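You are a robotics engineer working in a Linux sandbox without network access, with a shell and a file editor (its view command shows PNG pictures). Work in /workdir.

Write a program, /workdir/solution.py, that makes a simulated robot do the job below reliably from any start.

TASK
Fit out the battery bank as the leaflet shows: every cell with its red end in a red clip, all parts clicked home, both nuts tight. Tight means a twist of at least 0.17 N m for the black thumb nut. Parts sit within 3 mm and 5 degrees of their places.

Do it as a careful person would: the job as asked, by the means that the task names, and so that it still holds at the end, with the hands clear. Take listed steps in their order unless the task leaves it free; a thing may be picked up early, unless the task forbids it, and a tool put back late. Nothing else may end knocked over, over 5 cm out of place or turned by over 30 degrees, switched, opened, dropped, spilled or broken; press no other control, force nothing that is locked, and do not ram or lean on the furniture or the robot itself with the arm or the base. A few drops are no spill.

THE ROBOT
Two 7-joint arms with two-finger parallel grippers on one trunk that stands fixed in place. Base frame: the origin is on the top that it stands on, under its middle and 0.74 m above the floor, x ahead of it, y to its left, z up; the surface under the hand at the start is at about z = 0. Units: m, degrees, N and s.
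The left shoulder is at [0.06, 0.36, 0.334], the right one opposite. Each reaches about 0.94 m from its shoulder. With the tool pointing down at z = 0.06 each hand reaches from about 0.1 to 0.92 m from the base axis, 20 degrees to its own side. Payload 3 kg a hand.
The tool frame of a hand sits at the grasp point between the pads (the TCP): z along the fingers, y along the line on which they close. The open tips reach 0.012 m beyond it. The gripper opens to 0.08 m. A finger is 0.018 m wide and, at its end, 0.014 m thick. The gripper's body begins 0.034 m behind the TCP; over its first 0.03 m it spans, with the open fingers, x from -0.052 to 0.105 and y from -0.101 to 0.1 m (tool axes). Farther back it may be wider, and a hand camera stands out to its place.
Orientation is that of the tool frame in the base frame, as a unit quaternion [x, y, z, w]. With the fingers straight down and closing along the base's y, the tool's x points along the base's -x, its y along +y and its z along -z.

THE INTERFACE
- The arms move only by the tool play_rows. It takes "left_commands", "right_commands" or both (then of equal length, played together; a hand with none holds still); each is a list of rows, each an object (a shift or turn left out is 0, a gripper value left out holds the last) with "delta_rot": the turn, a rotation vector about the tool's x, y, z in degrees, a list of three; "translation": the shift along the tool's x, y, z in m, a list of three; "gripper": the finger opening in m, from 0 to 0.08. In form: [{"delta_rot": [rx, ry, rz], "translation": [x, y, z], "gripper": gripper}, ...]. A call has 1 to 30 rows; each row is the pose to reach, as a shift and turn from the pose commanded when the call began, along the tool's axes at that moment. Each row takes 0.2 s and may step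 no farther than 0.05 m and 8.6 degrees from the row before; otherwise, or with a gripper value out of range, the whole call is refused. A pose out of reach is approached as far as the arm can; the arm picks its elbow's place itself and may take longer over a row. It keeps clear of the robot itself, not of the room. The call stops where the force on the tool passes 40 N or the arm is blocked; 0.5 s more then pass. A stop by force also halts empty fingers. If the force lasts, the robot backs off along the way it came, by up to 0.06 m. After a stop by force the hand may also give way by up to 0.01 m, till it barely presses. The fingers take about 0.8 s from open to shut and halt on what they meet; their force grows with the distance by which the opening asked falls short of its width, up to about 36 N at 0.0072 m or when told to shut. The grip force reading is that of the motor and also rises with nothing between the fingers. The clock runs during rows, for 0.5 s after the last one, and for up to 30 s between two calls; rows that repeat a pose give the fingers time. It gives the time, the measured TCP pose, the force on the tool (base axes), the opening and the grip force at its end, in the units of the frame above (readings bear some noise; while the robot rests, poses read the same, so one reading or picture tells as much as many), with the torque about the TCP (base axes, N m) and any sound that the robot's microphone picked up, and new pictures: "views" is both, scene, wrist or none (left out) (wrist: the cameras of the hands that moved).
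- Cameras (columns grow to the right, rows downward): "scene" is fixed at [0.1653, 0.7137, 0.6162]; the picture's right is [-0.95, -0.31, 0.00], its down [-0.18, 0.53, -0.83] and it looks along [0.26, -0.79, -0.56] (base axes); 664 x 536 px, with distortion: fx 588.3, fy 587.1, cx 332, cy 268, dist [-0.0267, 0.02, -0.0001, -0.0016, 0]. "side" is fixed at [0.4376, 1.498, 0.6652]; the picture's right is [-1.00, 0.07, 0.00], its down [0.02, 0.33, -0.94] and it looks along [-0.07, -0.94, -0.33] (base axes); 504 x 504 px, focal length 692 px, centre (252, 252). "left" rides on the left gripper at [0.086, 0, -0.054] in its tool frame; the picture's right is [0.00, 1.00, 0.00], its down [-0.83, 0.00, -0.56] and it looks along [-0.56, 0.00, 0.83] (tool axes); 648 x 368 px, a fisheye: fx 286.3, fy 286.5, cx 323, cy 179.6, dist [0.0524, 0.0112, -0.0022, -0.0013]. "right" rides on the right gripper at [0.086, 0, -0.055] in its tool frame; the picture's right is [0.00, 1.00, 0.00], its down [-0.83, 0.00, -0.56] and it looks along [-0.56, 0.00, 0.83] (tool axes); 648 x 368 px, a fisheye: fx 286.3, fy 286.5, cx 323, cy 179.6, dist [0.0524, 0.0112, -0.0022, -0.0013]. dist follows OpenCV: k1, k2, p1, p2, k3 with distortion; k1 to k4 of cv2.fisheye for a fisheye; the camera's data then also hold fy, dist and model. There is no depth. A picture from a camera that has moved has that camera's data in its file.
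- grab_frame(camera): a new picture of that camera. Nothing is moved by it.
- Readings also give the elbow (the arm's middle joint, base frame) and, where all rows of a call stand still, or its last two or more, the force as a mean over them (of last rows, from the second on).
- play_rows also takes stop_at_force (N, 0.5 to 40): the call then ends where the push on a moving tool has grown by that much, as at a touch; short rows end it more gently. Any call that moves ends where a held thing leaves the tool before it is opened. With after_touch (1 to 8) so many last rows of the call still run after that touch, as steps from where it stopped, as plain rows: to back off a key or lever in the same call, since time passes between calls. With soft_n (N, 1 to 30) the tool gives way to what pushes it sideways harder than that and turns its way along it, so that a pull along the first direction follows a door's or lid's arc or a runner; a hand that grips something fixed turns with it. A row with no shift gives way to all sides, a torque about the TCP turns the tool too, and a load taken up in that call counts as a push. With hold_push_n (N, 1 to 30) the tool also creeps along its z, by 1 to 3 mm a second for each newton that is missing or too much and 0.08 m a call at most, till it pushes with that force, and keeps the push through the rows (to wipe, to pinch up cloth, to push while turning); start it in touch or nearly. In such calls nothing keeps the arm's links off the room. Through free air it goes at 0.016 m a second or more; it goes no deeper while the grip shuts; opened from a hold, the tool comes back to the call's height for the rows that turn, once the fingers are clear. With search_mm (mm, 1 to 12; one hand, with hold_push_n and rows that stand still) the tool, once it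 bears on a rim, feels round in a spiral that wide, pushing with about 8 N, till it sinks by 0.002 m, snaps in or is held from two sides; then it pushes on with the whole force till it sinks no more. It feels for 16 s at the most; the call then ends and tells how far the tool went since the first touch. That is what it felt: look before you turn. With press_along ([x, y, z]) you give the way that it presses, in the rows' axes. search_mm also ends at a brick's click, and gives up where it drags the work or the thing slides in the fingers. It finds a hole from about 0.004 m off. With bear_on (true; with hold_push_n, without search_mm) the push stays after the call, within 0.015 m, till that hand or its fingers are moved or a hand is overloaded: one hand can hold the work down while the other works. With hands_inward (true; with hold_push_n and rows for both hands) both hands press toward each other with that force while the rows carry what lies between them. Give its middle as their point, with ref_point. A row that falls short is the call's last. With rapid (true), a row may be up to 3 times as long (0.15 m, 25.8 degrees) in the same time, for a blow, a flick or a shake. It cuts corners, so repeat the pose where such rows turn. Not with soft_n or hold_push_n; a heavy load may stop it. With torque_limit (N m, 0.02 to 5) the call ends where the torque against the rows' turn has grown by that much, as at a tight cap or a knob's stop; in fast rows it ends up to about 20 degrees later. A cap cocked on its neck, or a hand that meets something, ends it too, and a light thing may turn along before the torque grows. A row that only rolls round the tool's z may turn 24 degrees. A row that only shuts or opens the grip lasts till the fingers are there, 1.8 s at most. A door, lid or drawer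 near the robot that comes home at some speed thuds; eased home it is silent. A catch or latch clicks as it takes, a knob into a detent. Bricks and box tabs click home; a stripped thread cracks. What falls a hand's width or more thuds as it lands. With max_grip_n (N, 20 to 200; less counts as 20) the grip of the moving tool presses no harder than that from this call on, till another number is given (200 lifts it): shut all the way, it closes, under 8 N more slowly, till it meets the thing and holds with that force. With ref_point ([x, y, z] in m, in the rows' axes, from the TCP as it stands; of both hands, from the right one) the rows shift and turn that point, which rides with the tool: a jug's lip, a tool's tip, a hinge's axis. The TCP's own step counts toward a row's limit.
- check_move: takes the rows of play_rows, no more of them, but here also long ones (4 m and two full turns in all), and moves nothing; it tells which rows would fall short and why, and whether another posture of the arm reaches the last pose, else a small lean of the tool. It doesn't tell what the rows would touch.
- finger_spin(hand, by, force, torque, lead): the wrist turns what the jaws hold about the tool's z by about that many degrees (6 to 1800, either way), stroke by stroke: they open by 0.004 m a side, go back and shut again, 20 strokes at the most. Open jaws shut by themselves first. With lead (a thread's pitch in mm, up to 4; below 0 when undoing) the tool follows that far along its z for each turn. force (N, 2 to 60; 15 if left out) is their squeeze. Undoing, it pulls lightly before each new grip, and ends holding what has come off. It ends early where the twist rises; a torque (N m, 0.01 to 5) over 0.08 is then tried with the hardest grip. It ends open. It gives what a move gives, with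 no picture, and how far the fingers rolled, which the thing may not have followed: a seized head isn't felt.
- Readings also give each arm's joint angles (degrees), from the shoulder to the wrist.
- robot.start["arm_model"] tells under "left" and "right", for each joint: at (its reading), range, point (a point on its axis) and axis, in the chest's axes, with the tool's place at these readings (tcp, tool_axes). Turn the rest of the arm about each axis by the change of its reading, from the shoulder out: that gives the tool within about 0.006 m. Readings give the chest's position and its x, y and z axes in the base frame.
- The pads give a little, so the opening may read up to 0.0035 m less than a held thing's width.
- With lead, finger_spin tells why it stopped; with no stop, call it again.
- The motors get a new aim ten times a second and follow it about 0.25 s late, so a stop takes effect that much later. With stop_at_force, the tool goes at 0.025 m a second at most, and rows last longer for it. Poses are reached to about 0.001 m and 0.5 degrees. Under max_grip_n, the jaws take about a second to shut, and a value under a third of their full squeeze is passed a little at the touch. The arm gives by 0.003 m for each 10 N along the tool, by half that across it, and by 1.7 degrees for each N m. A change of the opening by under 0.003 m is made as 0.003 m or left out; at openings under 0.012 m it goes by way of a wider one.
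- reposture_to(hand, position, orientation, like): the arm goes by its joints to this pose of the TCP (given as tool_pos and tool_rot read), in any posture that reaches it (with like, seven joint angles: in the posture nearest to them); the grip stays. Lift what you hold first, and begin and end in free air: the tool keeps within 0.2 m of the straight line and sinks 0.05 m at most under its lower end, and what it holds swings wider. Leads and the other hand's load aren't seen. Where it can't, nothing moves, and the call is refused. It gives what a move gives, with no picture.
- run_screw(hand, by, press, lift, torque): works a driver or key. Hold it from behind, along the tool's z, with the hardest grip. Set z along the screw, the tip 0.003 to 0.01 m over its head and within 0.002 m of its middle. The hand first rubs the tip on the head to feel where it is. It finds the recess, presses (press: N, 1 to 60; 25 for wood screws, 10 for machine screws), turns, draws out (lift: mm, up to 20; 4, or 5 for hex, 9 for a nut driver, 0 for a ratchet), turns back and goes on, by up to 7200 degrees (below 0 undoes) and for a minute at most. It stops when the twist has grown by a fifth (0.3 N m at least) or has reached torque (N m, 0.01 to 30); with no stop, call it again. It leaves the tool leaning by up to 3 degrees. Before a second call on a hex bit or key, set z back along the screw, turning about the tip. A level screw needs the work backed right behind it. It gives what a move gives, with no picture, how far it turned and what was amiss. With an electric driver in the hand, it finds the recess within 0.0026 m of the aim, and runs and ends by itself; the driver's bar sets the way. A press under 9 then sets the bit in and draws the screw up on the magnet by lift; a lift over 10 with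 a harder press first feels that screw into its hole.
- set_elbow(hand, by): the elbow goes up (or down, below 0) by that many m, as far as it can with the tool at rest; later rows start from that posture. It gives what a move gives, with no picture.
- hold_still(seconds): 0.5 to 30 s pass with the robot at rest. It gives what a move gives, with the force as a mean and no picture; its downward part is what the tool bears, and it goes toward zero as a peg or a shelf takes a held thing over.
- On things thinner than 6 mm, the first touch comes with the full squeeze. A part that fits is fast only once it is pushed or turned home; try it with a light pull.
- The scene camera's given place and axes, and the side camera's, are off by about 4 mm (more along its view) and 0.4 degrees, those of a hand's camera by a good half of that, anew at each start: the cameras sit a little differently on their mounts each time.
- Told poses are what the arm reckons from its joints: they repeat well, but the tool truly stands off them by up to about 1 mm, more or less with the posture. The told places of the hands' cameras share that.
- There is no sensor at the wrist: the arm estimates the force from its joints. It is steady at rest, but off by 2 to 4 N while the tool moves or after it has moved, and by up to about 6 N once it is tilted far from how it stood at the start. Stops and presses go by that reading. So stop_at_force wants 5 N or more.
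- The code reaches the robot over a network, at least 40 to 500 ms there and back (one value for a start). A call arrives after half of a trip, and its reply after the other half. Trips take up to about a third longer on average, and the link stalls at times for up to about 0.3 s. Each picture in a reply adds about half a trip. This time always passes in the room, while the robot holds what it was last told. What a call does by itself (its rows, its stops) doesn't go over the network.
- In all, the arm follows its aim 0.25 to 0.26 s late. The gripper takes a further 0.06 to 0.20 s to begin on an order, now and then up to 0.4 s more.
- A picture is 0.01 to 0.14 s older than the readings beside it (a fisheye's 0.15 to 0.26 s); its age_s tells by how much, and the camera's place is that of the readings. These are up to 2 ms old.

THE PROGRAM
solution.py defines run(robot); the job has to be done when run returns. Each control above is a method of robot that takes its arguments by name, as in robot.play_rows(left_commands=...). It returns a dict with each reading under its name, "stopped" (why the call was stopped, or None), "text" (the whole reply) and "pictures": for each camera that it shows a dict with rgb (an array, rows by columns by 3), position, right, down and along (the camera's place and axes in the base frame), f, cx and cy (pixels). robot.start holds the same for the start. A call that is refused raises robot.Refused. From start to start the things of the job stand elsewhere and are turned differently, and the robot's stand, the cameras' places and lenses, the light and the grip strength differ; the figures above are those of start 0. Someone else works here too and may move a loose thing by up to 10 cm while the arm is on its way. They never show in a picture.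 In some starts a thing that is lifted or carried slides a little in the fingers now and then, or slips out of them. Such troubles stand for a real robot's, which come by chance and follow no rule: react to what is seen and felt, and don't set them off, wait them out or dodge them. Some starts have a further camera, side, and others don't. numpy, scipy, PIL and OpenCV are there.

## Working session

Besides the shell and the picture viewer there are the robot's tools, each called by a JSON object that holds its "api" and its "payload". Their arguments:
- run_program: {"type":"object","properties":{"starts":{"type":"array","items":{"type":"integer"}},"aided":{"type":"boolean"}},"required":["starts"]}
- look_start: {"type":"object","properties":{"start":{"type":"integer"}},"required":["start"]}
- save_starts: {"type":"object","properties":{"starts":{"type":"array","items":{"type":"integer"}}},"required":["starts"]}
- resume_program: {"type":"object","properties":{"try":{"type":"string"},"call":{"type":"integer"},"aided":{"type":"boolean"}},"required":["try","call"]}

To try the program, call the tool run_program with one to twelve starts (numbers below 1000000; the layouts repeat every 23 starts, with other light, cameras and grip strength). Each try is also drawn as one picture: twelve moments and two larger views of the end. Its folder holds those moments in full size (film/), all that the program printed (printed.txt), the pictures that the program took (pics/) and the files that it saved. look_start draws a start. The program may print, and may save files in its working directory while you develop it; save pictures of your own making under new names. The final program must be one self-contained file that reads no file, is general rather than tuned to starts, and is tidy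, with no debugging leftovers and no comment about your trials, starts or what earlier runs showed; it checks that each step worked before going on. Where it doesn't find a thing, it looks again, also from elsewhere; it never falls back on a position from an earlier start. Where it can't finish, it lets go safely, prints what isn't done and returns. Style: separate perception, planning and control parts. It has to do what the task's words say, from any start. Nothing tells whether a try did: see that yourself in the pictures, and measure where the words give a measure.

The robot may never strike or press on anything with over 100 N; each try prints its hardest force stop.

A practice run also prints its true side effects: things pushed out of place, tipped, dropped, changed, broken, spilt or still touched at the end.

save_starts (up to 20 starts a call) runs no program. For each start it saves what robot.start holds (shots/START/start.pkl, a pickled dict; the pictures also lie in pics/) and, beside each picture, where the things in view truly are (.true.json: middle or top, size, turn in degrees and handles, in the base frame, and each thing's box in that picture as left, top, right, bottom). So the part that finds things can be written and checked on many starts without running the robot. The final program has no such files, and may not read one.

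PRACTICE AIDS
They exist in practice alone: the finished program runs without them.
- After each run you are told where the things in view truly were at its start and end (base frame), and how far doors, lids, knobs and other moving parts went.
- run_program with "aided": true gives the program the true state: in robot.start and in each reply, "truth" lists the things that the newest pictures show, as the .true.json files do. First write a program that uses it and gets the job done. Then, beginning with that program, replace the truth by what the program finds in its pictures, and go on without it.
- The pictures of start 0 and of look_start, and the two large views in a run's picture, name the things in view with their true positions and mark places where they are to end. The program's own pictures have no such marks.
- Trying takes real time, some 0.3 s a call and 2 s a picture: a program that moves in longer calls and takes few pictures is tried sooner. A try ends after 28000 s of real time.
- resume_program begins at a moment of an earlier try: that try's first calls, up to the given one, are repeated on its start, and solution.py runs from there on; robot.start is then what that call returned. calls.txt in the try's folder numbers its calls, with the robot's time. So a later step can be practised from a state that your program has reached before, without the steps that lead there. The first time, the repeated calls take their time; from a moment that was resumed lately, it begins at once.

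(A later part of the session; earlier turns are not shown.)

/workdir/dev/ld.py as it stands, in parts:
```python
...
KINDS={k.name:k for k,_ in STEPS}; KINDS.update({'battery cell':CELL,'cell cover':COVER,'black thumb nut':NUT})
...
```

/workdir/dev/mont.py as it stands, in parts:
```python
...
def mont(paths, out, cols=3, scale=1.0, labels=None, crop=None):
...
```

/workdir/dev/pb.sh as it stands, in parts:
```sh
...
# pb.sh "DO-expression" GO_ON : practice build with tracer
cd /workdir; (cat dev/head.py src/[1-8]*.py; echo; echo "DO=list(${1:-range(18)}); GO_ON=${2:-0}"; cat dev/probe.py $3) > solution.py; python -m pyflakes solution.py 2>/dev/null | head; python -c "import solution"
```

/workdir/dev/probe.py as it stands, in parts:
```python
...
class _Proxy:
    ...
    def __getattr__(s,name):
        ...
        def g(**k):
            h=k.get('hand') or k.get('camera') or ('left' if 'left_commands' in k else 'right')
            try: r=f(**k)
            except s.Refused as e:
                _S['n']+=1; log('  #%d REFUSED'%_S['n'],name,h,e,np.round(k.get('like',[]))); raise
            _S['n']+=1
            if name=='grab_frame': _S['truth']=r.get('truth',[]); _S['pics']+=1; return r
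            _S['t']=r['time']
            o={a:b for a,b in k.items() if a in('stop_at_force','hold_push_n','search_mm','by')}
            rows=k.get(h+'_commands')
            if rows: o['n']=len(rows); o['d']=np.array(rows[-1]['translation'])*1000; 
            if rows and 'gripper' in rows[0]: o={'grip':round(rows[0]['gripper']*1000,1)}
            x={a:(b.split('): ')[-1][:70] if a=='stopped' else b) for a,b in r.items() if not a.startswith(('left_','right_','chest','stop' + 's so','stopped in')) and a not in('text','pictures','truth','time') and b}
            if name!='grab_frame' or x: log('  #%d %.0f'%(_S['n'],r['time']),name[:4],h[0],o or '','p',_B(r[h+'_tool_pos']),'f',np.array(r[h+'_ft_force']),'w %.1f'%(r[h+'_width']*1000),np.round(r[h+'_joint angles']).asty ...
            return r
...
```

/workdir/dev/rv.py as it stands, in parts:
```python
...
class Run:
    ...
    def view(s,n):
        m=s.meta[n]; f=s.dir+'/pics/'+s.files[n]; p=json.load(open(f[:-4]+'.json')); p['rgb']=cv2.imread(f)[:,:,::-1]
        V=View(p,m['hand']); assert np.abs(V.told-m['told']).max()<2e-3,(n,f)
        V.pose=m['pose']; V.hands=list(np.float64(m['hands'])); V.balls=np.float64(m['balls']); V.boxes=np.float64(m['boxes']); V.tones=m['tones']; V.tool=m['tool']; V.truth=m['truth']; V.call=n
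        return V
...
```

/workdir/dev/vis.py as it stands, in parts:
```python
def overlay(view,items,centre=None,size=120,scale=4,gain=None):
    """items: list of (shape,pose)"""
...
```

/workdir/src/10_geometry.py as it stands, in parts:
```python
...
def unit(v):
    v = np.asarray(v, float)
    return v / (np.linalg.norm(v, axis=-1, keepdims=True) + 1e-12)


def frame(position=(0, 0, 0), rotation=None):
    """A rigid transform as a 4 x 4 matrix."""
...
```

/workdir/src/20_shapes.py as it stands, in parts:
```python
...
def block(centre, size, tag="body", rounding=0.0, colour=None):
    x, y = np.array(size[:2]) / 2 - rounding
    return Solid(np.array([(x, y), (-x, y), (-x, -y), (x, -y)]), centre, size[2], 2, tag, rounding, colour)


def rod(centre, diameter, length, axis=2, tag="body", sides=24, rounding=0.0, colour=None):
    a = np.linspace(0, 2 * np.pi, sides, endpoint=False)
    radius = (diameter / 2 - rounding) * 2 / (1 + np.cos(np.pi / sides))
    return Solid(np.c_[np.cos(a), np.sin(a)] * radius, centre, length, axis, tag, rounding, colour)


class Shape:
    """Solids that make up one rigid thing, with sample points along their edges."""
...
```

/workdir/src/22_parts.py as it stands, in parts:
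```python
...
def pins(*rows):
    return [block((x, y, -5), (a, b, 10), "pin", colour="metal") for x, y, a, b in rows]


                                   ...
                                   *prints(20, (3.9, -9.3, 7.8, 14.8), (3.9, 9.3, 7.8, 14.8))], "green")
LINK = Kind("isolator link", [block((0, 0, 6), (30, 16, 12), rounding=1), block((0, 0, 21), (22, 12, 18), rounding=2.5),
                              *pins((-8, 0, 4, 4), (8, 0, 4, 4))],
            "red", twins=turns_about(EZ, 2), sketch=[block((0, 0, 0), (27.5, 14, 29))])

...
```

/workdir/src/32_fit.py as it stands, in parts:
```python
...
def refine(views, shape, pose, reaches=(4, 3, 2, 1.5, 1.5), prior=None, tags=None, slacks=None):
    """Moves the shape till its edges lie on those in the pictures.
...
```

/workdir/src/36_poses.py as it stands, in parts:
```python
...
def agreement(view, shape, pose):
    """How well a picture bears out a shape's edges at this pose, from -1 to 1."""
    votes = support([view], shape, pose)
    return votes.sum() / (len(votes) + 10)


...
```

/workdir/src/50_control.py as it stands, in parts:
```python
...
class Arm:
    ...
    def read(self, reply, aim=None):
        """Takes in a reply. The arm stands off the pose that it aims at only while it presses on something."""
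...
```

```bash
cd /workdir; awk '/=== step 17/,0' runs/019_start0/log.txt | cut -c1-210 | head -60
```

```text
=== step 17 isolator link call 613 t 1515
  #614 1517 repo r  p [-118.5   24.   167.2] f [ 1.1 -1.  -1.2] w 18.9 [  58    0   12  153   -5   14 -120] 
  #615 1519 repo r  p [ 197.9 -348.5   88.4] f [ 0.8 -0.6  1.2] w 18.9 [  26   16  -15  143   28   15 -160] 
  #617 1523 repo r  p [ 117.  -326.8  137.1] f [1.9 0.7 0.2] w 18.9 [  34    0  -22  153   -6   30 -157] 
  #618 1524 repo r  p [ 207.6 -306.   101.4] f [-0.1 -1.7  0.6] w 18.9 [  65   24  -52  144  -39    6 -173] 
  #620 1529 repo r  p [  60.4 -287.6  152.7] f [ 0.9 -0.7 -0.1] w 18.9 [ 50 -14 -32 168  22  14 -80] 
  #621 1531 repo r  p [ 201.4 -267.6   91.2] f [-0.9 -0.6  0.9] w 18.9 [ 60  23 -35 142  38   9 -78] 
inspect isolator link [ 252.7 -315.6    7.6] -> isolator link [ 251.7 -313.     7.6] cr 0.94 lead 685 err [-1.   2.3  0. ] tilt 93/96 4.8s view 622
plan isolator link 50 [('r', 30, 46, 3), ('l', 22, 32, 15)] 4.8s
  #623 1540 play r {'grip': 46.0} p [ 201.3 -267.7   91.1] f [-1.1 -1.2  0. ] w 45.7  {"right joints allow a turn about the tool's z of": [220.0, -200.0]}
  #624 1542 repo r  p [ 110.5 -362.2  160.1] f [ 0.7 -0.4 -1. ] w 45.7 [ 31  -2 -31 149  30  46 -46] 
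  #625 1544 repo r  p [ 259.8 -309.9   71.1] f [-0.9 -0.3 -0.3] w 45.7 [ 47  32 -34 126  38  28 -33] 
last look isolator link view 626 [-0.5 -0.6  0.3] q -0.05 err [-1.5  1.7  0.3] tilt 94/96
  #627 1547 play r {'stop_at_force': 8, 'n': 6, 'd': array([ 3.9, -1.1, 49.9])} p [ 259.  -312.    20.6] f [-0.9 -1.6  0.4] w 45.7  {"right joints allow a turn about the tool's z of": [170.0, -240.0]}
  #628 1549 play r {'grip': 0.0} p [ 259.  -311.7   20.9] f [-0.4 -1.6  0.6] w 29.1  {"right joints allow a turn about the tool's z of": [170.0, -240.0]}
  #629 1551 play r {'n': 7, 'd': array([ -3.1,   0.1, -49.9])} p [ 258.8 -311.5   70.9] f [ 0.4 -1.3 -1. ] w 29.1  {"right joints allow a turn about the tool's z of": [170.0, -240.0]}
plan isolator link 1 [('r', 30, None, False), ('l', 22, 32, 15)] 0.3s
  #630 1554 repo r  p [ 270.6 -431.7  214.5] f [ 0.9  0.4 -1.5] w 29.1 [ 20   9 -26 128  36  43 -20] 
  #631 1558 repo r  p [ 37.2 -66.9 190.9] f [-0.7 -1.   1.2] w 29.1 [ 59  -2 -18 150 100  38  40] 
held isolator link view 632 [ 2.1 -1.3  0.6 -0.1  1.2 -0.4] q 0.63 err [-2.4  0.9  0.9] tilt 36/40 0.8s
plan isolator link 1 [('r', 30, None, False), ('l', 22, 32, 15)] 0.3s
  #633 1562 repo r  p [ 38.8 -68.2 189.4] f [-1.7  0.1  0.2] w 29.1 [ -7  -3  47 150 100  39  42] 
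held isolator link view 634 [-0.5 -0.1  0.2 -0.2  1.6 -0. ] q 0.55 err [-1.8  0.5  1.1] tilt 35/41 0.7s
  #635 1564 play l {'grip': 33.0} p [ 25.1 307.6 491.6] f [ 1.8 -0.6  0.5] w 33.0  {"left joints allow a turn about the tool's z of": [240.0, -240.0]}
  #636 1567 repo l  p [ 29.8 185.6 288.7] f [2.5 3.7 1.4] w 33.0 [ 10 -26 -10 156  40  72 -85] 
  #637 1569 repo l  p [ 37.2  -3.2 231.2] f [1.6 4.6 3.1] w 33.0 [  22  -12   14  155   90   42 -130] 
last look isolator link view 638 [ 2.3 -1.1 -0.3] q 0.36 err [ 0.5 -0.6  0.8] tilt 35/41
  #639 1573 play l {'stop_at_force': 8, 'n': 6, 'd': array([-0.8,  2.4, 50.6])} p [ 39.7 -43.6 200.9] f [1.2 3.8 1.1] w 33.0  {"left joints allow a turn about the tool's z of": [70.0, -250.0]}
  #640 1574 play l {'grip': 0.0} p [ 39.5 -43.5 201. ] f [0.4 3.8 1.7] w 25.2  {"left joints allow a turn about the tool's z of": [70.0, -250.0]}
  #641 1575 play l {'grip': 33.0} p [ 39.6 -43.5 201. ] f [1.2 3.6 1.5] w 33.2  {"left joints allow a turn about the tool's z of": [70.0, -250.0]}
  #642 1577 play l {'n': 5, 'd': array([  1.5,  -0.1, -49.7])} p [ 38.6  -4.4 230.6] f [0.2 3.2 0.7] w 33.2  {"left joints allow a turn about the tool's z of": [80.0, -240.0]}
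TROUBLE the left hand got no hold of the isolator link
plan isolator link 1 [('r', 30, None, False), ('l', 22, 32, 15)] 0.3s
  #643 1579 repo l  p [117.1 147.8 336.5] f [2.4 3.6 0.6] w 33.2 [   8  -26   -1  154   70   55 -106] 
  #644 1582 repo l  p [ 24.7 307.9 491.9] f [ 0.7  1.2 -0.4] w 33.2 [  1 -45  -1 135   0  90 -45] 
  #645 1584 repo r  p [ 37.9 -68.3 188.9] f [-1.9  1.9  0.9] w 29.1 [  0   6  31 143  75  58  79] 
held isolator link view 646 [ 0.6 -0.3  0.1 -0.1  0.1  0.1] q 0.54 err [-1.4  0.7  2.3] tilt 48/52 1.2s
  #647 1588 repo l  p [226.8 181.4 410. ] f [1.4 3.3 1.4] w 33.2 [  36  -16  -31  131   44   53 -107] 
  #648 1590 repo l  p [ 59.5  -3.8 224. ] f [0.6 2.9 0.1] w 33.2 [ 47   1 -23 142  70  66 -98] 
last look isolator link view 649 [ 1.8 -1.  -1.1] q 0.42 err [ 0.5 -0.3  1.2] tilt 48/52
  #650 1594 play l {'stop_at_force': 8, 'n': 6, 'd': array([-1.5,  2.4, 49.1])} p [ 45.3 -43.  198.3] f [1.3 4.1 0.6] w 33.2  {"left joints allow a turn about the tool's z of": [100.0, -210.0]}
  #651 1595 play l {'grip': 0.0} p [ 45.3 -42.9 198.5] f [1.  3.8 1.2] w 25.2  {"left joints allow a turn about the tool's z of": [100.0, -210.0]}
  #652 1597 play l {'grip': 33.0} p [ 45.3 -42.9 198.4] f [1.7 3.7 0.5] w 33.2  {"left joints allow a turn about the tool's z of": [100.0, -210.0]}
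  #653 1598 play l {'n': 5, 'd': array([  0.4,  -0.8, -49.6])} p [ 62.9  -3.9 224.4] f [1.7 1.  0.8] w 33.2  {"left joints allow a turn about the tool's z of": [110.0, -210.0]}
TROUBLE the left hand got no hold of the isolator link
plan isolator link 1 [('r', 30, None, False), ('l', 22, 32, 15)] 0.3s
  #654 1601 repo l  p [ 75.1 230.2 427.3] f [2.  1.3 0.8] w 33.2 [ 10 -31  -7 136  18  83 -65] 
  #655 1603 repo l  p [ 24.7 307.8 491.6] f [ 2.   2.5 -0.1] w 33.2 [  0 -45   0 135   0  90 -45] 
  #656 1605 repo r  p [ 39.4 -67.4 183.8] f [-3.7  2.2  0.9] w 29.1 [-18   6  49 152 110  56  23] 
held isolator link view 657 [-0.3 -0.  -0.2 -0.   1.1 -0.1] q 0.68 err [-2.5 -0.4  1.7] tilt 15/21 0.4s
  #658 1608 repo l  p [ 37.3 -20.8 246.6] f [1.8 4.1 2.8] w 33.2 [ 48 -14  -4 153  51  27 -90] 
last look isolator link view 659 [ 1.1  0.4 -0.5] q 0.07 err [-1.4 -0.   1.2] tilt 15/21
  #660 1612 play l {'stop_at_force': 8, 'n': 6, 'd': array([ 0.2,  1.4, 50.3])} p [ 37.9 -46.9 202.7] f [-0.8  1.3  1. ] w 33.2  {"left joints allow a turn about the tool's z of": [110.0, -210.0]}
  #661 1613 play l {'grip': 0.0} p [ 39.  -46.5 202.9] f [1.9 2.2 1.1] w 25.2  {"left joints allow a turn about the tool's z of": [110.0, -210.0]}
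  #662 1614 play l {'grip': 33.0} p [ 38.8 -46.7 202.8] f [-0.8  2.6  1.6] w 33.2  {"left joints allow a turn about the tool's z of": [110.0, -210.0]}
  #663 1616 play l {'n': 5, 'd': array([  0.8,  -0.3, -50.6])} p [ 38.4 -20.  246.8] f [1.5 1.4 1.4] w 33.2  {"left joints allow a turn about the tool's z of": [200.0, -210.0]}
TROUBLE the left hand got no hold of the isolator link
plan isolator link 1 [('r', 30, None, False), ('l', 22, 32, 15)] 0.3s
  #664 1619 repo l  p [ 24.2 307.6 492.1] f [1.2 0.9 1.3] w 33.2 [  1 -45   0 135   0  90 -44] 
  #665 1621 repo r  p [ 39.3 -68.8 189.1] f [-1.6  1.6 -0.4] w 29.1 [  3  -2  38 150  99  38  44] 
```

```bash
cd /workdir; for d in runs/019*; do echo $d; ls -l --time-style=+%H:%M:%S $d | awk '{print $6,$7}' | tr '\n' ' '; echo; ls -l --time-style=+%H:%M:%S $d/pics | awk 'NR==2||NR==12||NR==100{print $6,$7}' | tr '\n' ' '; echo; done; ls -l --time-style=+%H:%M:%S solution.py; head -5 runs/019_start0/calls.txt
```

```text
runs/019_start0
  00:00:00 calls.txt 01:21:50 film 00:00:00 film.png 01:20:03 log.txt 01:19:35 pics 01:20:03 printed.txt 01:20:03 rec.pkl 00:26:17 solution.py 
00:00:00 000_left.json 00:00:00 007_right.json 00:00:00 218_right.json 
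runs/019_start14
  00:00:00 calls.txt 02:25:18 film 00:00:00 film.png 02:22:42 log.txt 02:21:52 pics 02:22:43 printed.txt 02:22:43 rec.pkl 00:26:17 solution.py 
00:00:00 000_left.json 00:00:00 007_right.json 00:00:00 1054_right.json 
runs/019_start20
  00:00:00 calls.txt 01:17:46 film 00:00:00 film.png 01:15:46 log.txt 01:15:43 pics 01:15:46 printed.txt 01:15:46 rec.pkl 00:26:16 solution.py 
00:00:00 000_left.json 00:00:00 007_right.json 00:00:00 220_right.json 
runs/019_start5
  00:00:00 calls.txt 01:25:28 film 00:00:00 film.png 01:23:44 log.txt 01:23:21 pics 01:23:44 printed.txt 01:23:44 rec.pkl 00:26:16 solution.py 
00:00:00 000_left.json 00:00:00 007_right.json 00:00:00 182_left.json 
-rw-r--r-- 1 agent agent 139454 00:24:31 solution.py
1 2.4 s reposture_to
2 4.7 s reposture_to
3 6.5 s reposture_to
4 6.8 s grab_frame
5 8.6 s reposture_to
```

```bash
cd /workdir/dev; export OMP_NUM_THREADS=1 OPENBLAS_NUM_THREADS=1; cat vis.py | head -20; cat > y1.py <<'EOF'
from rv import *
R=Run('019_start0'); ims=[];L=[]
print([t for t in R.view(626).truth if 'link' in t['name']])
for r in R.rec:
    if r[0]=='identify' and r[4] and r[4][0]=='isolator link' and r[3][-1]==622:
        for c in r[3]: ims.append(overlay(R.view(c),[(LINK.shape,r[4][1])],size=110,scale=4)); L.append(c)
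    if r[0] in('held','last') and r[1]=='isolator link' and r[2] in (626,632,638,649,657):
        ims.append(overlay(R.view(r[2]),[(LINK.shape,r[-1])],size=146,scale=3)); L.append(r[2])
mont(ims,'../view/a.png',cols=4,labels=L)
EOF
python y1.py
```

```text
def overlay(view,items,centre=None,size=120,scale=4,gain=None):
    """items: list of (shape,pose)"""
    if centre is None: centre=view.project(apply(items[0][1],items[0][0].corners.mean(0)))
    x0,y0=np.round(centre-size/2).astype(int)
    im=cv2.warpAffine(view.rgb[:,:,::-1],np.array([[scale,0,-x0*scale],[0,scale,-y0*scale]],float),(size*scale,size*scale),flags=cv2.INTER_CUBIC)
    g=gain or min(3,200/max(np.percentile(im,97),1))
    im=np.ascontiguousarray(np.clip(im*g,0,255).astype(np.uint8))
    for shape,pose in items:
        i,_,px,n,o=edge_samples(view,shape,pose)
        for p,oo in zip(px,o):
            q=(p-[x0,y0])*scale
            cv2.circle(im,(int(q[0]*8),int(q[1]*8)),8,(0,255,0) if oo else (255,255,0),-1,cv2.LINE_AA,3)
    return im
[{'name': 'isolator link', 'centre': [0.601, -0.261, 0.008], 'size': [0.016, 0.03, 0.04], 'yaw': -162.0, 'tilt': 96, 'foot_top_z': [-0.002, 0.018]}]
```

View /workdir/view/a.png

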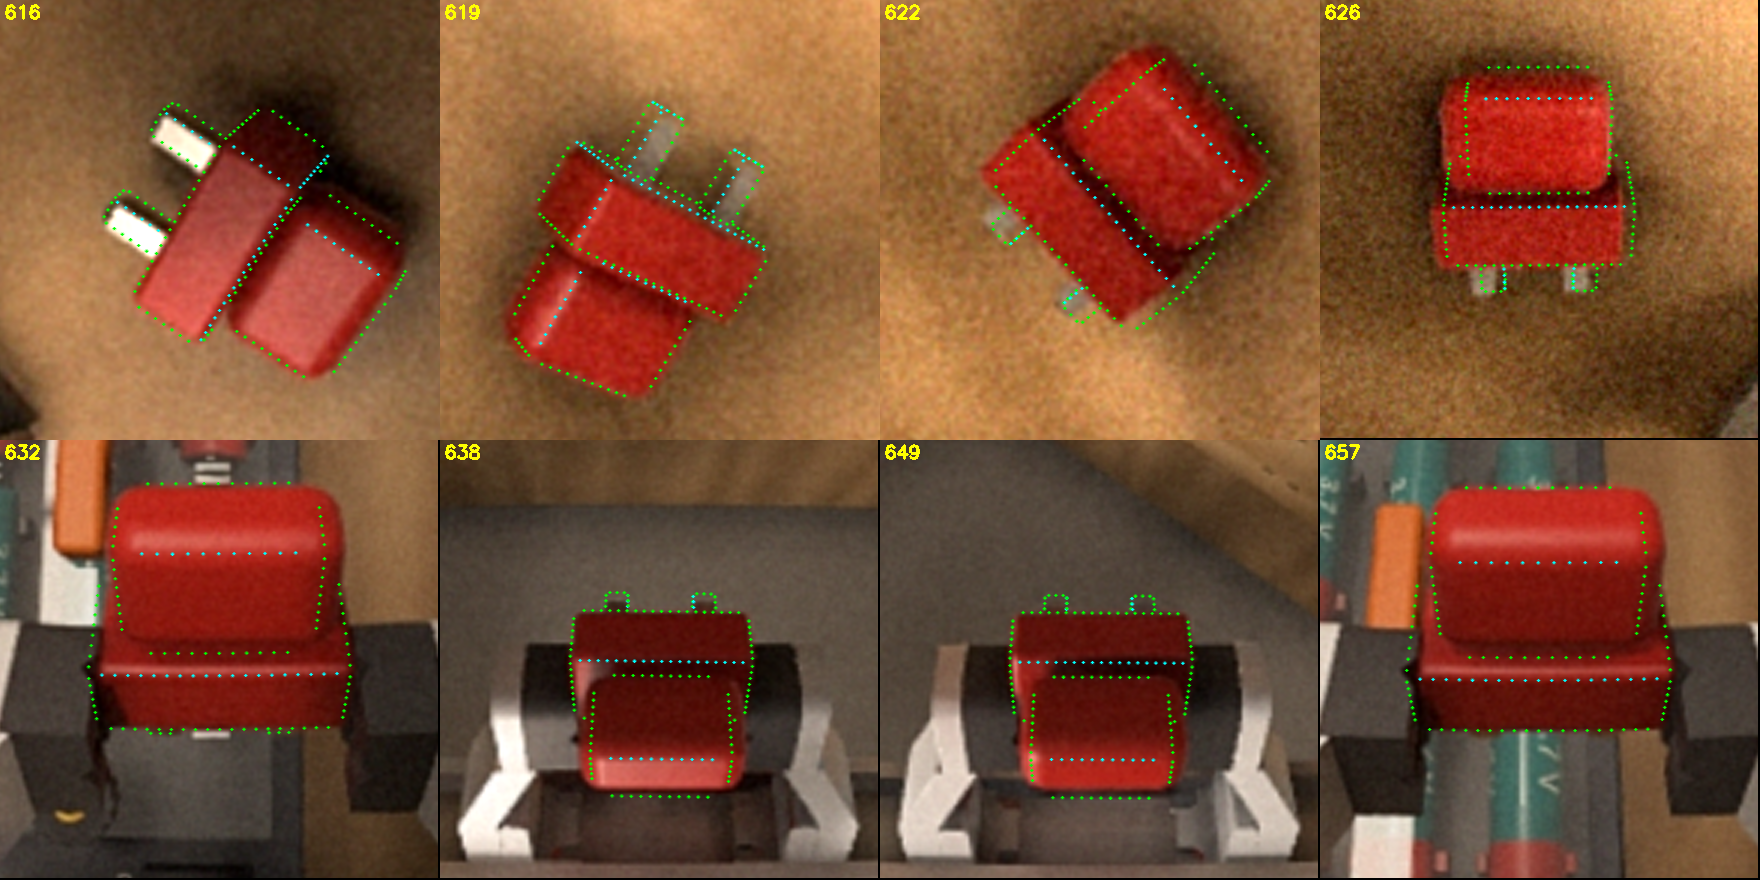

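```bash
cd /workdir/dev; export OMP_NUM_THREADS=1 OPENBLAS_NUM_THREADS=1; cat > y2.py <<'EOF'
from rv import *
sets=[]
for run in ('019_start0','019_start5','019_start20'):
    R=Run(run); n=0
    for r in R.rec:
        if r[0]=='identify' and r[4] and r[4][0]=='isolator link' and len(r[3])==3: sets.append(([R.view(c) for c in r[3]],r[4][1]))
        if r[0] in('held','last') and r[1]=='isolator link' and n<5: sets.append(([R.view(r[2])],r[-1])); n+=1
print(len(sets))
def score(hx,hy,z0,z1,ro,bx=30,by=16,bro=1):
    S=Shape([block((0,0,z0/2),(bx,by,z0),rounding=bro),block((0,0,(z0+z1)/2),(hx,hy,z1-z0),rounding=ro),*pins((-8,0,4,4),(8,0,4,4))])
    t=[]
    for V,P in sets:
        p,seen=refine(V,S,P,(4,3,2,1.5,1.5),slacks=[0.0006]*len(V)); t.append(np.mean([agreement(v,S,q) for v,q in zip(V,seen)]))
    return round(float(np.mean(t)),3)
for a in [(22,12,12,30,2.5),(26,12,12,30,2.5),(26,12,12,30,3),(26,12,12,30,2),(26,11,12,30,2.5),(26,13,12,30,2.5),(26,12,12,29,2.5),(25,12,12,30,2.5),(26,12,11,30,2.5),(26,12,12,30,2.5,30,16,0.5),(26,12,12,30,2.5,30,16,1.5)]: print(a,score(*a))
EOF
python y2.py
```

```text
20
(22, 12, 12, 30, 2.5) 0.588
(26, 12, 12, 30, 2.5) 0.681
(26, 12, 12, 30, 3) 0.701
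(26, 12, 12, 30, 2) 0.649
(26, 11, 12, 30, 2.5) 0.683
(26, 13, 12, 30, 2.5) 0.658
(26, 12, 12, 29, 2.5) 0.688
(25, 12, 12, 30, 2.5) 0.682
(26, 12, 11, 30, 2.5) 0.639
(26, 12, 12, 30, 2.5, 30, 16, 0.5) 0.675
(26, 12, 12, 30, 2.5, 30, 16, 1.5) 0.663
```

```bash
cd /workdir; sed -i 's/  {"[a-z]* joints allow[^]]*\]}//; s/"[a-z]* joints allow[^]]*\]\(, \)\?//' runs/019*/log.txt; python - <<'EOF'
s=open('dev/probe.py').read()
s=s.replace("not a.startswith(('left_','right_',","not a.startswith(('left','right',")
open('dev/probe.py','w').write(s)
EOF
awk '/=== step 3/,/=== step 5/' runs/019_start5/log.txt | cut -c1-170 | grep -v " repo " | head -70
```

```text
=== step 3 cell call 89 t 166
inspect cell [ 32.5 193.4  17.7] -> cell [ 33.7 190.7  13.2] cr 1.12 lead 1174 err [ 0.8 -1.2 -4.7] tilt 77/45 1.7s view 91
plan cell 0 None 0.0s
plan cell 0 None 0.0s
drag ('left', np.float64(0.0), array([  3.1, -11.6,   0. ])) 0.9s
  #92 174 play l {'grip': 0.0} p [ 77.4 200.5  87.8] f [-0.9  0.4 -0.8] w 0.0
last look cell view 95 [2.4 0.6 0.2] q 0.01 err [ 3.1 -0.5 -4.5] tilt 77/45
  #96 181 play l {'stop_at_force': 6, 'n': 10, 'd': array([-2. , -0.6, 55.4])} p [ 36.5 189.7  40.7] f [-1.2  0.7  1.2] w 0.0  {'stopped': 'the force on the tool changed 
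  #97 182 play l {'n': 4, 'd': array([  1.9,   0.8, -44.9])} p [ 34.8 189.4  85.9] f [-1.6 -0.7 -1. ] w 0.0
TROUBLE the left hand did not come to rest on the cell
inspect cell [ 33.7 190.7  13.2] -> cell [ 35.8 194.6  12.9] cr 1.15 lead 1200 err [ 2.8  2.8 -5. ] tilt 44/45 1.3s view 99
plan cell 288 [('l', 70, 80, 4), ('r', 21, 31, 0)] 1.5s
  #100 189 play l {'grip': 80.0} p [ 44.5 157.3  90.1] f [-1.7  0.6 -0.6] w 79.7
last look cell view 103 [ 0.2 -2.   0.5] q -0.17 err [ 3.   0.8 -4.6] tilt 44/45
  #104 198 play l {'stop_at_force': 8, 'n': 6, 'd': array([-0.5,  5.2, 48.6])} p [ 36.8 190.5  25.1] f [-0.3  0.5  0.1] w 79.7
  #105 199 play l {'grip': 0.0} p [ 36.8 190.5  25.2] f [-1.1  0.7  0.3] w 69.4
  #106 201 play l {'n': 7, 'd': array([  1.2,  -3.5, -49.9])} p [ 36.9 191.   75.6] f [-1.9  0.5 -0.6] w 69.4
plan cell 1 [('l', 70, None, False), ('r', 21, 31, 0)] 0.5s
held cell view 109 [-2.3  0.  -6.4 -0.3 -1.1  0.3] q 0.37 err [ 0.1  2.5 -0.8] tilt 121/121 1.4s
plan cell 1 [('l', 70, None, False), ('r', 21, 31, 0)] 0.6s
held cell view 111 [ 0.1  0.  -0.3 -0.2  0.3  0.2] q 0.46 err [-0.8  3.4  0.1] tilt 120/120 1.1s
  #112 212 play r {'grip': 32.2} p [  23.7 -411.7  490.7] f [ 0.9 -1.   0.6] w 31.9
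last look cell view 114 [ 2.4 -1.4  0.1] q 0.43 err [1.6 1.9 0.2] tilt 120/120
  #115 219 play r {'stop_at_force': 8, 'n': 6, 'd': array([-3.3,  0.4, 48.5])} p [110.  -60.7 192.4] f [ 1.6 -1.3  1.5] w 31.9
  #116 220 play r {'grip': 0.0} p [110.1 -60.9 192.2] f [ 1.5 -2.3  1.7] w 20.3
  #117 221 play l {'grip': 80.0} p [107.8 -48.3 189.2] f [0.7 2.8 0.8] w 79.9
  #118 223 play l {'n': 6, 'd': array([  0.2,   0. , -50. ])} p [107.4  -0.4 201.9] f [ 1.2 -0.4 -1.2] w 79.9
plan cell 1 [('r', 21, None, False), ('r', 21, 31, 0)] 0.0s
held cell view 122 [ 1.2 -1.8 -2.3 -0.   1.9 -0.6] q 0.74 err [-1.3 -1.4  0. ] tilt 165/165 0.4s
plan cell 1 [('r', 21, None, False), ('r', 21, 31, 2)] 0.0s
held cell view 125 [ 0.4 -0.4 -1.1  0.   0.5  0.1] q 0.74 err [-1.4 -0.4  0.7] tilt 165/165 0.4s
  #126 238 play r {'stop_at_force': 8, 'n': 3, 'd': array([ 0.5,  0.4, 25.6])} p [ 1.2 38.7 48.4] f [0.  0.3 0.2] w 20.0
  #127 241 play r {'stop_at_force': 24, 'n': 16, 'd': array([ 1.2, -0. , 27.5])} p [ 0.5 37.5 33.7] f [-2.3 -3.8  4. ] w 20.0  {'stopped': 'the force on the tool changed 
  #128 243 play r {'grip': 31.2} p [ 0.5 37.4 33.6] f [0.5 0.6 1.2] w 30.8
  #129 244 play r {'n': 5, 'd': array([ -1.9,   0.1, -40. ])} p [ 1.3 38.  73.3] f [-1.6  0.7 -1.6] w 30.8
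confirm cell view 130 [-0.7  0.6  1.2  0.4 -0.3  0.1] q 0.92 True err [-0.1  1.2  0.1] tilt 0/166 snap
=== step 4 cell call 130 t 244
inspect cell [-42.9 193.2  16.9] -> cell [-43.9 192.3  17.5] cr 1.08 lead 468 err [-0.9  0.6 -1.4] tilt 86/4 0.8s view 133
plan cell 892 [('r', 21, 28, 4), ('r', 21, 24, 0)] 1.2s
  #134 251 play r {'grip': 27.7} p [-75.8 134.9 101.7] f [ 1.2 -0.7  0.4] w 27.8
last look cell view 136 [-0.7  1.7  0.3] q -0.06 err [-1.6  2.3 -1.1] tilt 86/4
  #137 259 play r {'stop_at_force': 8, 'n': 6, 'd': array([-1.1,  3.7, 49.7])} p [-45.7 196.   24.6] f [ 1.9 -0.1  2.1] w 27.8
  #138 260 play r {'grip': 0.0} p [-43.4 195.4  25.3] f [5.  1.2 2.8] w 20.0
  #139 262 play r {'n': 7, 'd': array([ -0.6,  -5.7, -50.4])} p [-43.3 194.5  75.7] f [-0.5  1.5 -0.7] w 20.0
plan cell 1 [('r', 21, None, False), ('r', 21, 24, 0)] 0.0s
held cell view 142 [ 2.9 -2.1  0.5  0.1  0.9  0.2] q 0.72 err [-1.1 -1.3  0.1] tilt 90/2 0.7s
plan cell 1 [('r', 21, None, False), ('l', 70, None, False), ('r', 21, 24, 0)] 2.2s
held cell view 144 [-1.6  1.6  1.  -0.  -0.3 -0.3] q 0.77 err [ 2.   0.1 -1.4] tilt 150/59 0.6s
TROUBLE the cell is no longer where it was
plan cell 1 [('r', 21, None, False), ('l', 70, None, False), ('r', 21, 24, 0)] 2.4s
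held cell view 149 [ 0.1 -0.  -0.2 -0.   0.1 -0.1] q 0.75 err [ 1.6 -0.1 -0.6] tilt 150/59 0.6s
TROUBLE the cell is no longer where it was
plan cell 1 [('r', 21, None, False), ('l', 70, None, False), ('r', 21, 24, 0)] 2.4s
held cell view 154 [-0.2  0.1  0.4  0.  -0.1  0.1] q 0.75 err [ 1.7  0.2 -1.2] tilt 150/58 0.7s
TROUBLE the cell is no longer where it was
plan cell 1 [('r', 21, None, False), ('l', 70, None, False), ('r', 21, 24, 0)] 2.4s
held cell view 159 [-0.1  0.   0.   0.  -0.1  0. ] q 0.75 err [ 1.9  0.3 -1.2] tilt 150/58 0.7s
TROUBLE the cell is no longer where it was
plan cell 1 [('r', 21, None, False), ('l', 70, None, False), ('r', 21, 24, 0)] 2.2s
held cell view 164 [-0.   0.1 -0.2 -0.  -0.1  0.1] q 0.79 err [ 2.   1.  -0.4] tilt 150/59 0.7s
TROUBLE the cell is no longer where it was
plan cell 1 [('r', 21, None, False), ('l', 70, None, False), ('r', 21, 24, 0)] 2.3s
held cell view 169 [ 0.2 -0.1 -0.   0.   0.2 -0.2] q 0.75 err [ 2.1 -0.  -0.8] tilt 150/59 0.7s
TROUBLE the cell is no longer where it was
plan cell 1 [('r', 21, None, False), ('l', 70, None, False), ('r', 21, 24, 0)] 2.2s
held cell view 174 [-0.1  0.1 -0.1  0.   0.1 -0. ] q 0.75 err [ 1.7  0.1 -0.8] tilt 150/59 0.7s
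TROUBLE the cell is no longer where it was
plan cell 1 [('r', 21, None, False), ('l', 70, None, False), ('r', 21, 24, 0)] 2.3s
held cell view 179 [-0.1  0.1  0.3  0.  -0.1  0. ] q 0.77 err [ 1.9  0.5 -1. ] tilt 150/58 0.6s
TROUBLE the cell is no longer where it was
```

```bash
cd /workdir/dev; export OMP_NUM_THREADS=1 OPENBLAS_NUM_THREADS=1; sed -i 's/block((0, 0, 21), (22, 12, 18), rounding=2.5)/block((0, 0, 21), (26, 12, 18), rounding=3)/; s/sketch=\[block((0, 0, 0), (27.5, 14, 29))\]/sketch=[block((0, 0, 0), (28, 14, 29.5))]/' ../src/22_parts.py; cat > y1.py <<'EOF'
from rv import *
def show(run,calls,size=200,scale=2,cols=4):
    R=Run(run); ims=[];L=[]
    for c in calls:
        it=[]
        for r in R.rec:
            if r[0]=='identify' and r[4] and c in r[3]: it=[(KINDS[r[4][0]].shape,r[4][1])]
            if r[0] in('held','last','seen') and r[2]==c: it=[(KINDS[r[1]].shape,r[-1])]
        V=R.view(c)
        ims.append(overlay(V,it,centre=None if it else np.array([324,184.]),size=size if it else 2*size,scale=scale if it else scale//2)); L.append(c)
    mont(ims,'../view/a.png',cols=cols,labels=L)
if __name__=='__main__': show(sys.argv[1],[int(a) for a in sys.argv[2].split(',')],*[int(a) for a in sys.argv[3:]])
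EOF
grep -n "grab\|view" ../runs/019_start5/calls.txt | awk -F: '$1>143&&$1<150'; python y1.py 019_start5 91,95,99,103,109,133,136,147
```

```text
144:144 278.6 s grab_frame
146:146 282.5 s grab_frame
149:149 289.6 s grab_frameTraceback (most recent call last):
  File "/workdir/dev/y1.py", line 12, in <module>
    if __name__=='__main__': show(sys.argv[1],[int(a) for a in sys.argv[2].split(',')],*[int(a) for a in sys.argv[3:]])
                             ~~~~^^^^^^^^^^^^^^^^^^^^^^^^^^^^^^^^^^^^^^^^^^^^^^^^^^^^^^^^^^^^^^^^^^^^^^^^^^^^^^^^^^^^^^
  File "/workdir/dev/y1.py", line 9, in show
    V=R.view(c)
  File "/workdir/dev/rv.py", line 11, in view
    m=s.meta[n]; f=s.dir+'/pics/'+s.files[n]; p=json.load(open(f[:-4]+'.json')); p['rgb']=cv2.imread(f)[:,:,::-1]
      ~~~~~~^^^
KeyError: 147
```

View /workdir/view/a.png

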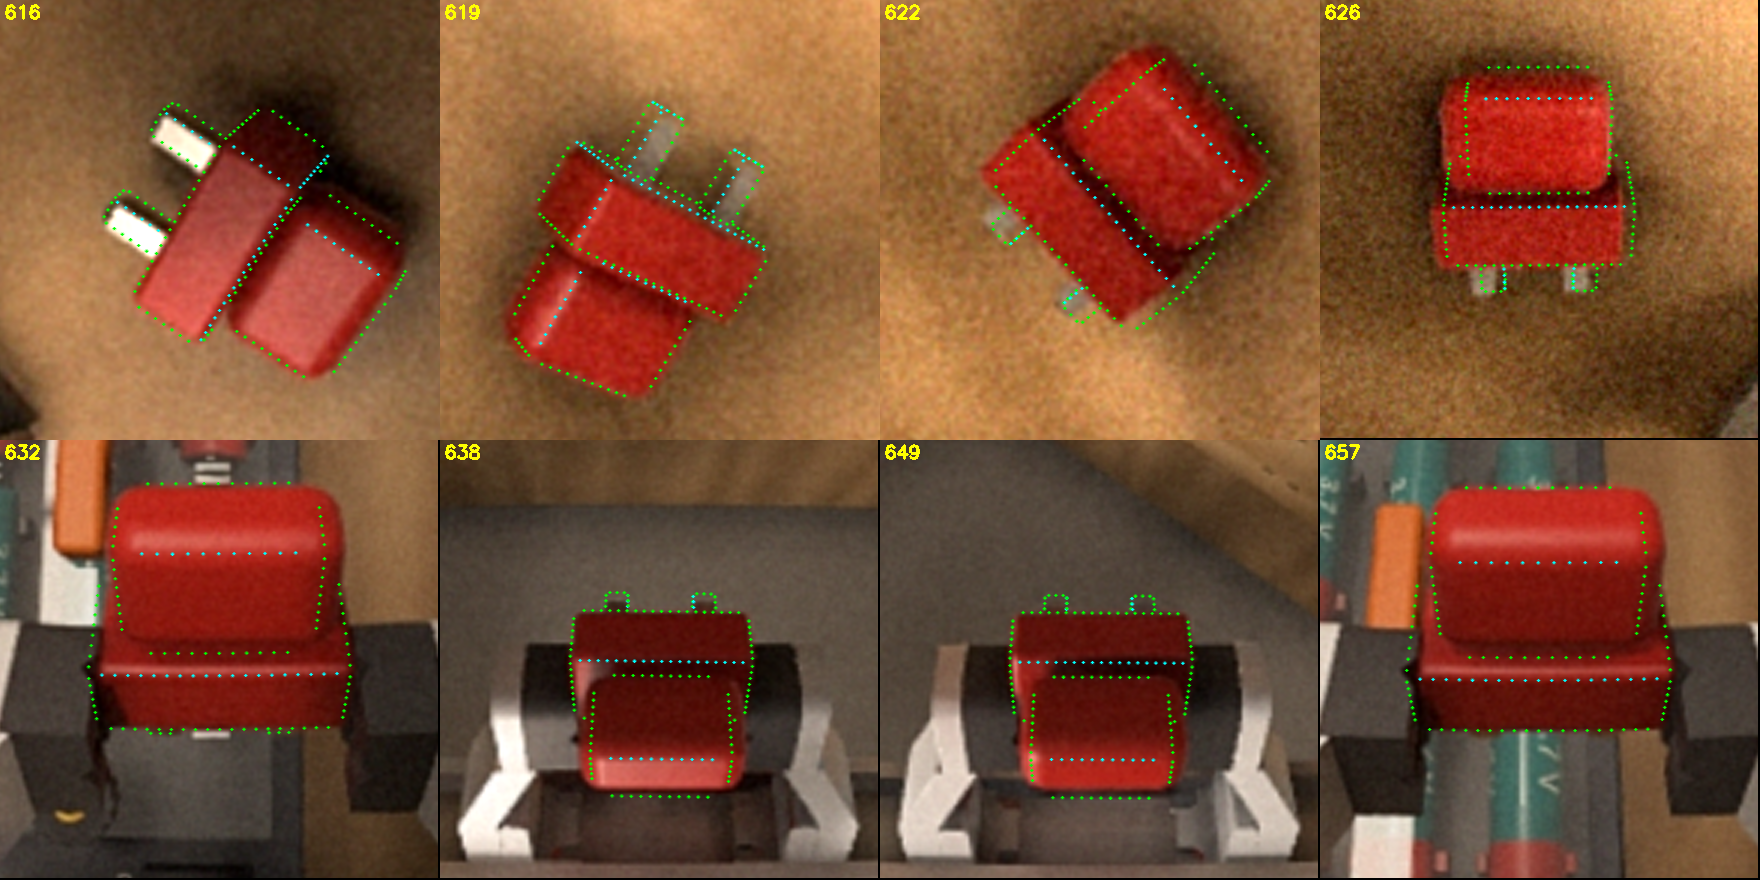

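```bash
cd /workdir/dev; export OMP_NUM_THREADS=1 OPENBLAS_NUM_THREADS=1; python y1.py 019_start5 91,95,99,103,109,133,136,146 200 2
```

```text
(no output)
```

View /workdir/view/a.png

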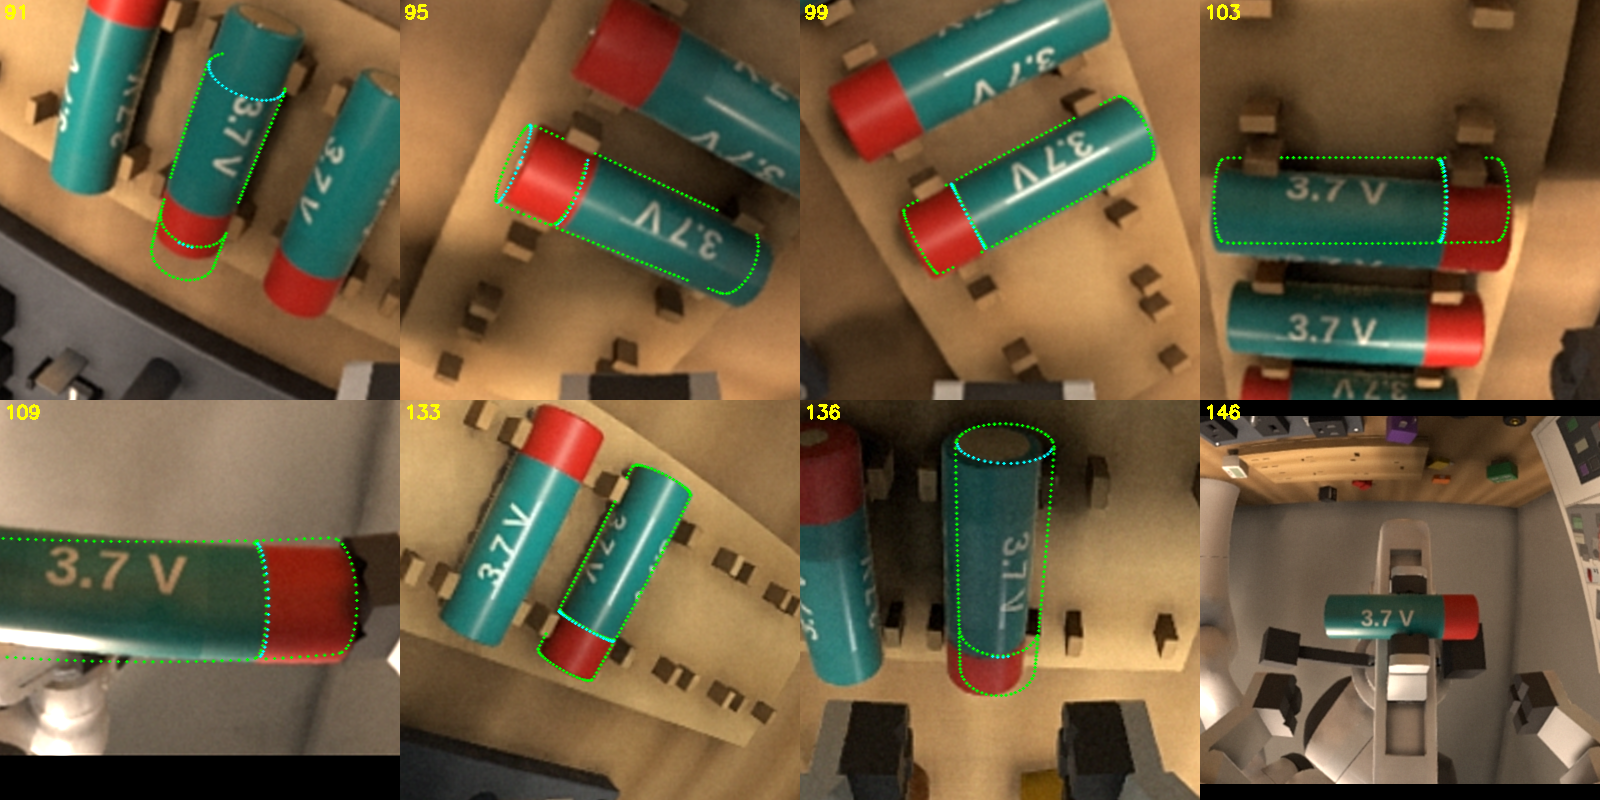

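```bash
cd /workdir/dev; export OMP_NUM_THREADS=1 OPENBLAS_NUM_THREADS=1; cat > y3.py <<'EOF'
from rv import *
sets=[]
for run in ('019_start0','019_start5','019_start20','019_start14'):
    R=Run(run)
    for r in R.rec:
        if r[0]=='identify' and r[4] and r[4][0]=='cell': c,P,tag=r[3][-1],r[4][1],'i'
        elif r[0] in('held','last','seen') and r[1]=='cell': c,P,tag=r[2],r[-1],r[0][0]
        else: continue
        if sum(s[3]==(run,tag) for s in sets)>=5: continue
        V=R.view(c); t=min([t for t in V.truth if 'battery cell'==t['name']],key=lambda t:np.linalg.norm(P[:3,3]-t['centre']))
        sets.append((V,frame(t['centre'],P[:3,:3]),t,(run,tag)))
print(len(sets),sets[0][2])
def score(d,L,red,ro):
    S=Shape([rod((0,red/2,0),d,L-red,1,rounding=ro),rod((0,-L/2+red/2,0),d,red,1,rounding=ro,colour='red')])
    out={}
    for V,P,t,tag in sets:
        p,_=refine([V],S,P,(5,4,3,2,1.5,1.5),slacks=[0.0002]); ray=unit(P[:3,3]-V.eye)
        out.setdefault(tag[1],[]).append((agreement(V,S,p),(p-P)[:3,3]@ray*1000,(p-P)[:3,3]@P[:3,1]*1000))
    return ' | '.join('%s q%.2f deep %.1f+-%.1f ax %.1f'%(k,np.mean(v,0)[0],np.median(v,0)[1],np.std(v,0)[1],np.median(v,0)[2]) for k,v in sorted(out.items()))
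for a in [(21.2,69.5,15.5,0.9),(21,70,16,1.5),(21,70,16,2.5),(21,69,15,0.9),(21,68,14.5,0.9),(21,68,15,1.5),(21,67,14,0.5),(20.6,68,15,0.9)]: print(a,score(*a))
EOF
python y3.py
```

```text
80 {'name': 'battery cell', 'centre': [0.416, 0.245, 0.018], 'size': [0.069, 0.021, 0.021], 'yaw': 90.0, 'tilt': 4, 'foot_top_z': [0.007, 0.03]}
(21.2, 69.5, 15.5, 0.9) h q0.71 deep 0.0+-1.5 ax -0.1 | i q0.82 deep 0.2+-1.5 ax 0.3 | l q0.77 deep 0.3+-1.2 ax 0.2 | s q0.84 deep -1.2+-1.2 ax 1.0
(21, 70, 16, 1.5) h q0.70 deep -1.0+-1.5 ax 0.5 | i q0.83 deep 0.1+-1.7 ax 0.3 | l q0.78 deep -0.1+-1.5 ax 0.3 | s q0.85 deep -2.8+-1.3 ax 1.6
(21, 70, 16, 2.5) h q0.64 deep -2.1+-0.9 ax 1.1 | i q0.80 deep -0.7+-1.5 ax 0.1 | l q0.75 deep -1.1+-2.0 ax 0.1 | s q0.81 deep -2.9+-1.2 ax 1.7
(21, 69, 15, 0.9) h q0.70 deep -0.6+-1.6 ax 0.3 | i q0.82 deep -1.3+-1.8 ax 0.3 | l q0.76 deep -0.8+-1.5 ax 0.3 | s q0.84 deep -2.3+-1.3 ax 1.3
(21, 68, 14.5, 0.9) h q0.70 deep -1.5+-1.7 ax 0.8 | i q0.79 deep -3.1+-2.0 ax 0.2 | l q0.75 deep -2.1+-2.1 ax -0.1 | s q0.83 deep -2.7+-1.4 ax 1.3
(21, 68, 15, 1.5) h q0.68 deep -2.4+-1.3 ax 1.1 | i q0.80 deep -4.3+-1.8 ax 0.1 | l q0.74 deep -3.6+-1.7 ax 0.2 | s q0.82 deep -3.4+-1.2 ax 2.2
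(21, 67, 14, 0.5) h q0.69 deep -2.0+-1.4 ax 0.9 | i q0.77 deep -3.6+-2.0 ax 0.3 | l q0.71 deep -2.5+-3.3 ax -0.1 | s q0.84 deep -2.7+-1.4 ax 1.4
(20.6, 68, 15, 0.9) h q0.69 deep -2.3+-1.4 ax 1.0 | i q0.83 deep -3.7+-1.6 ax 0.1 | l q0.75 deep -2.8+-2.3 ax -0.0 | s q0.84 deep -4.2+-1.3 ax 2.8
```

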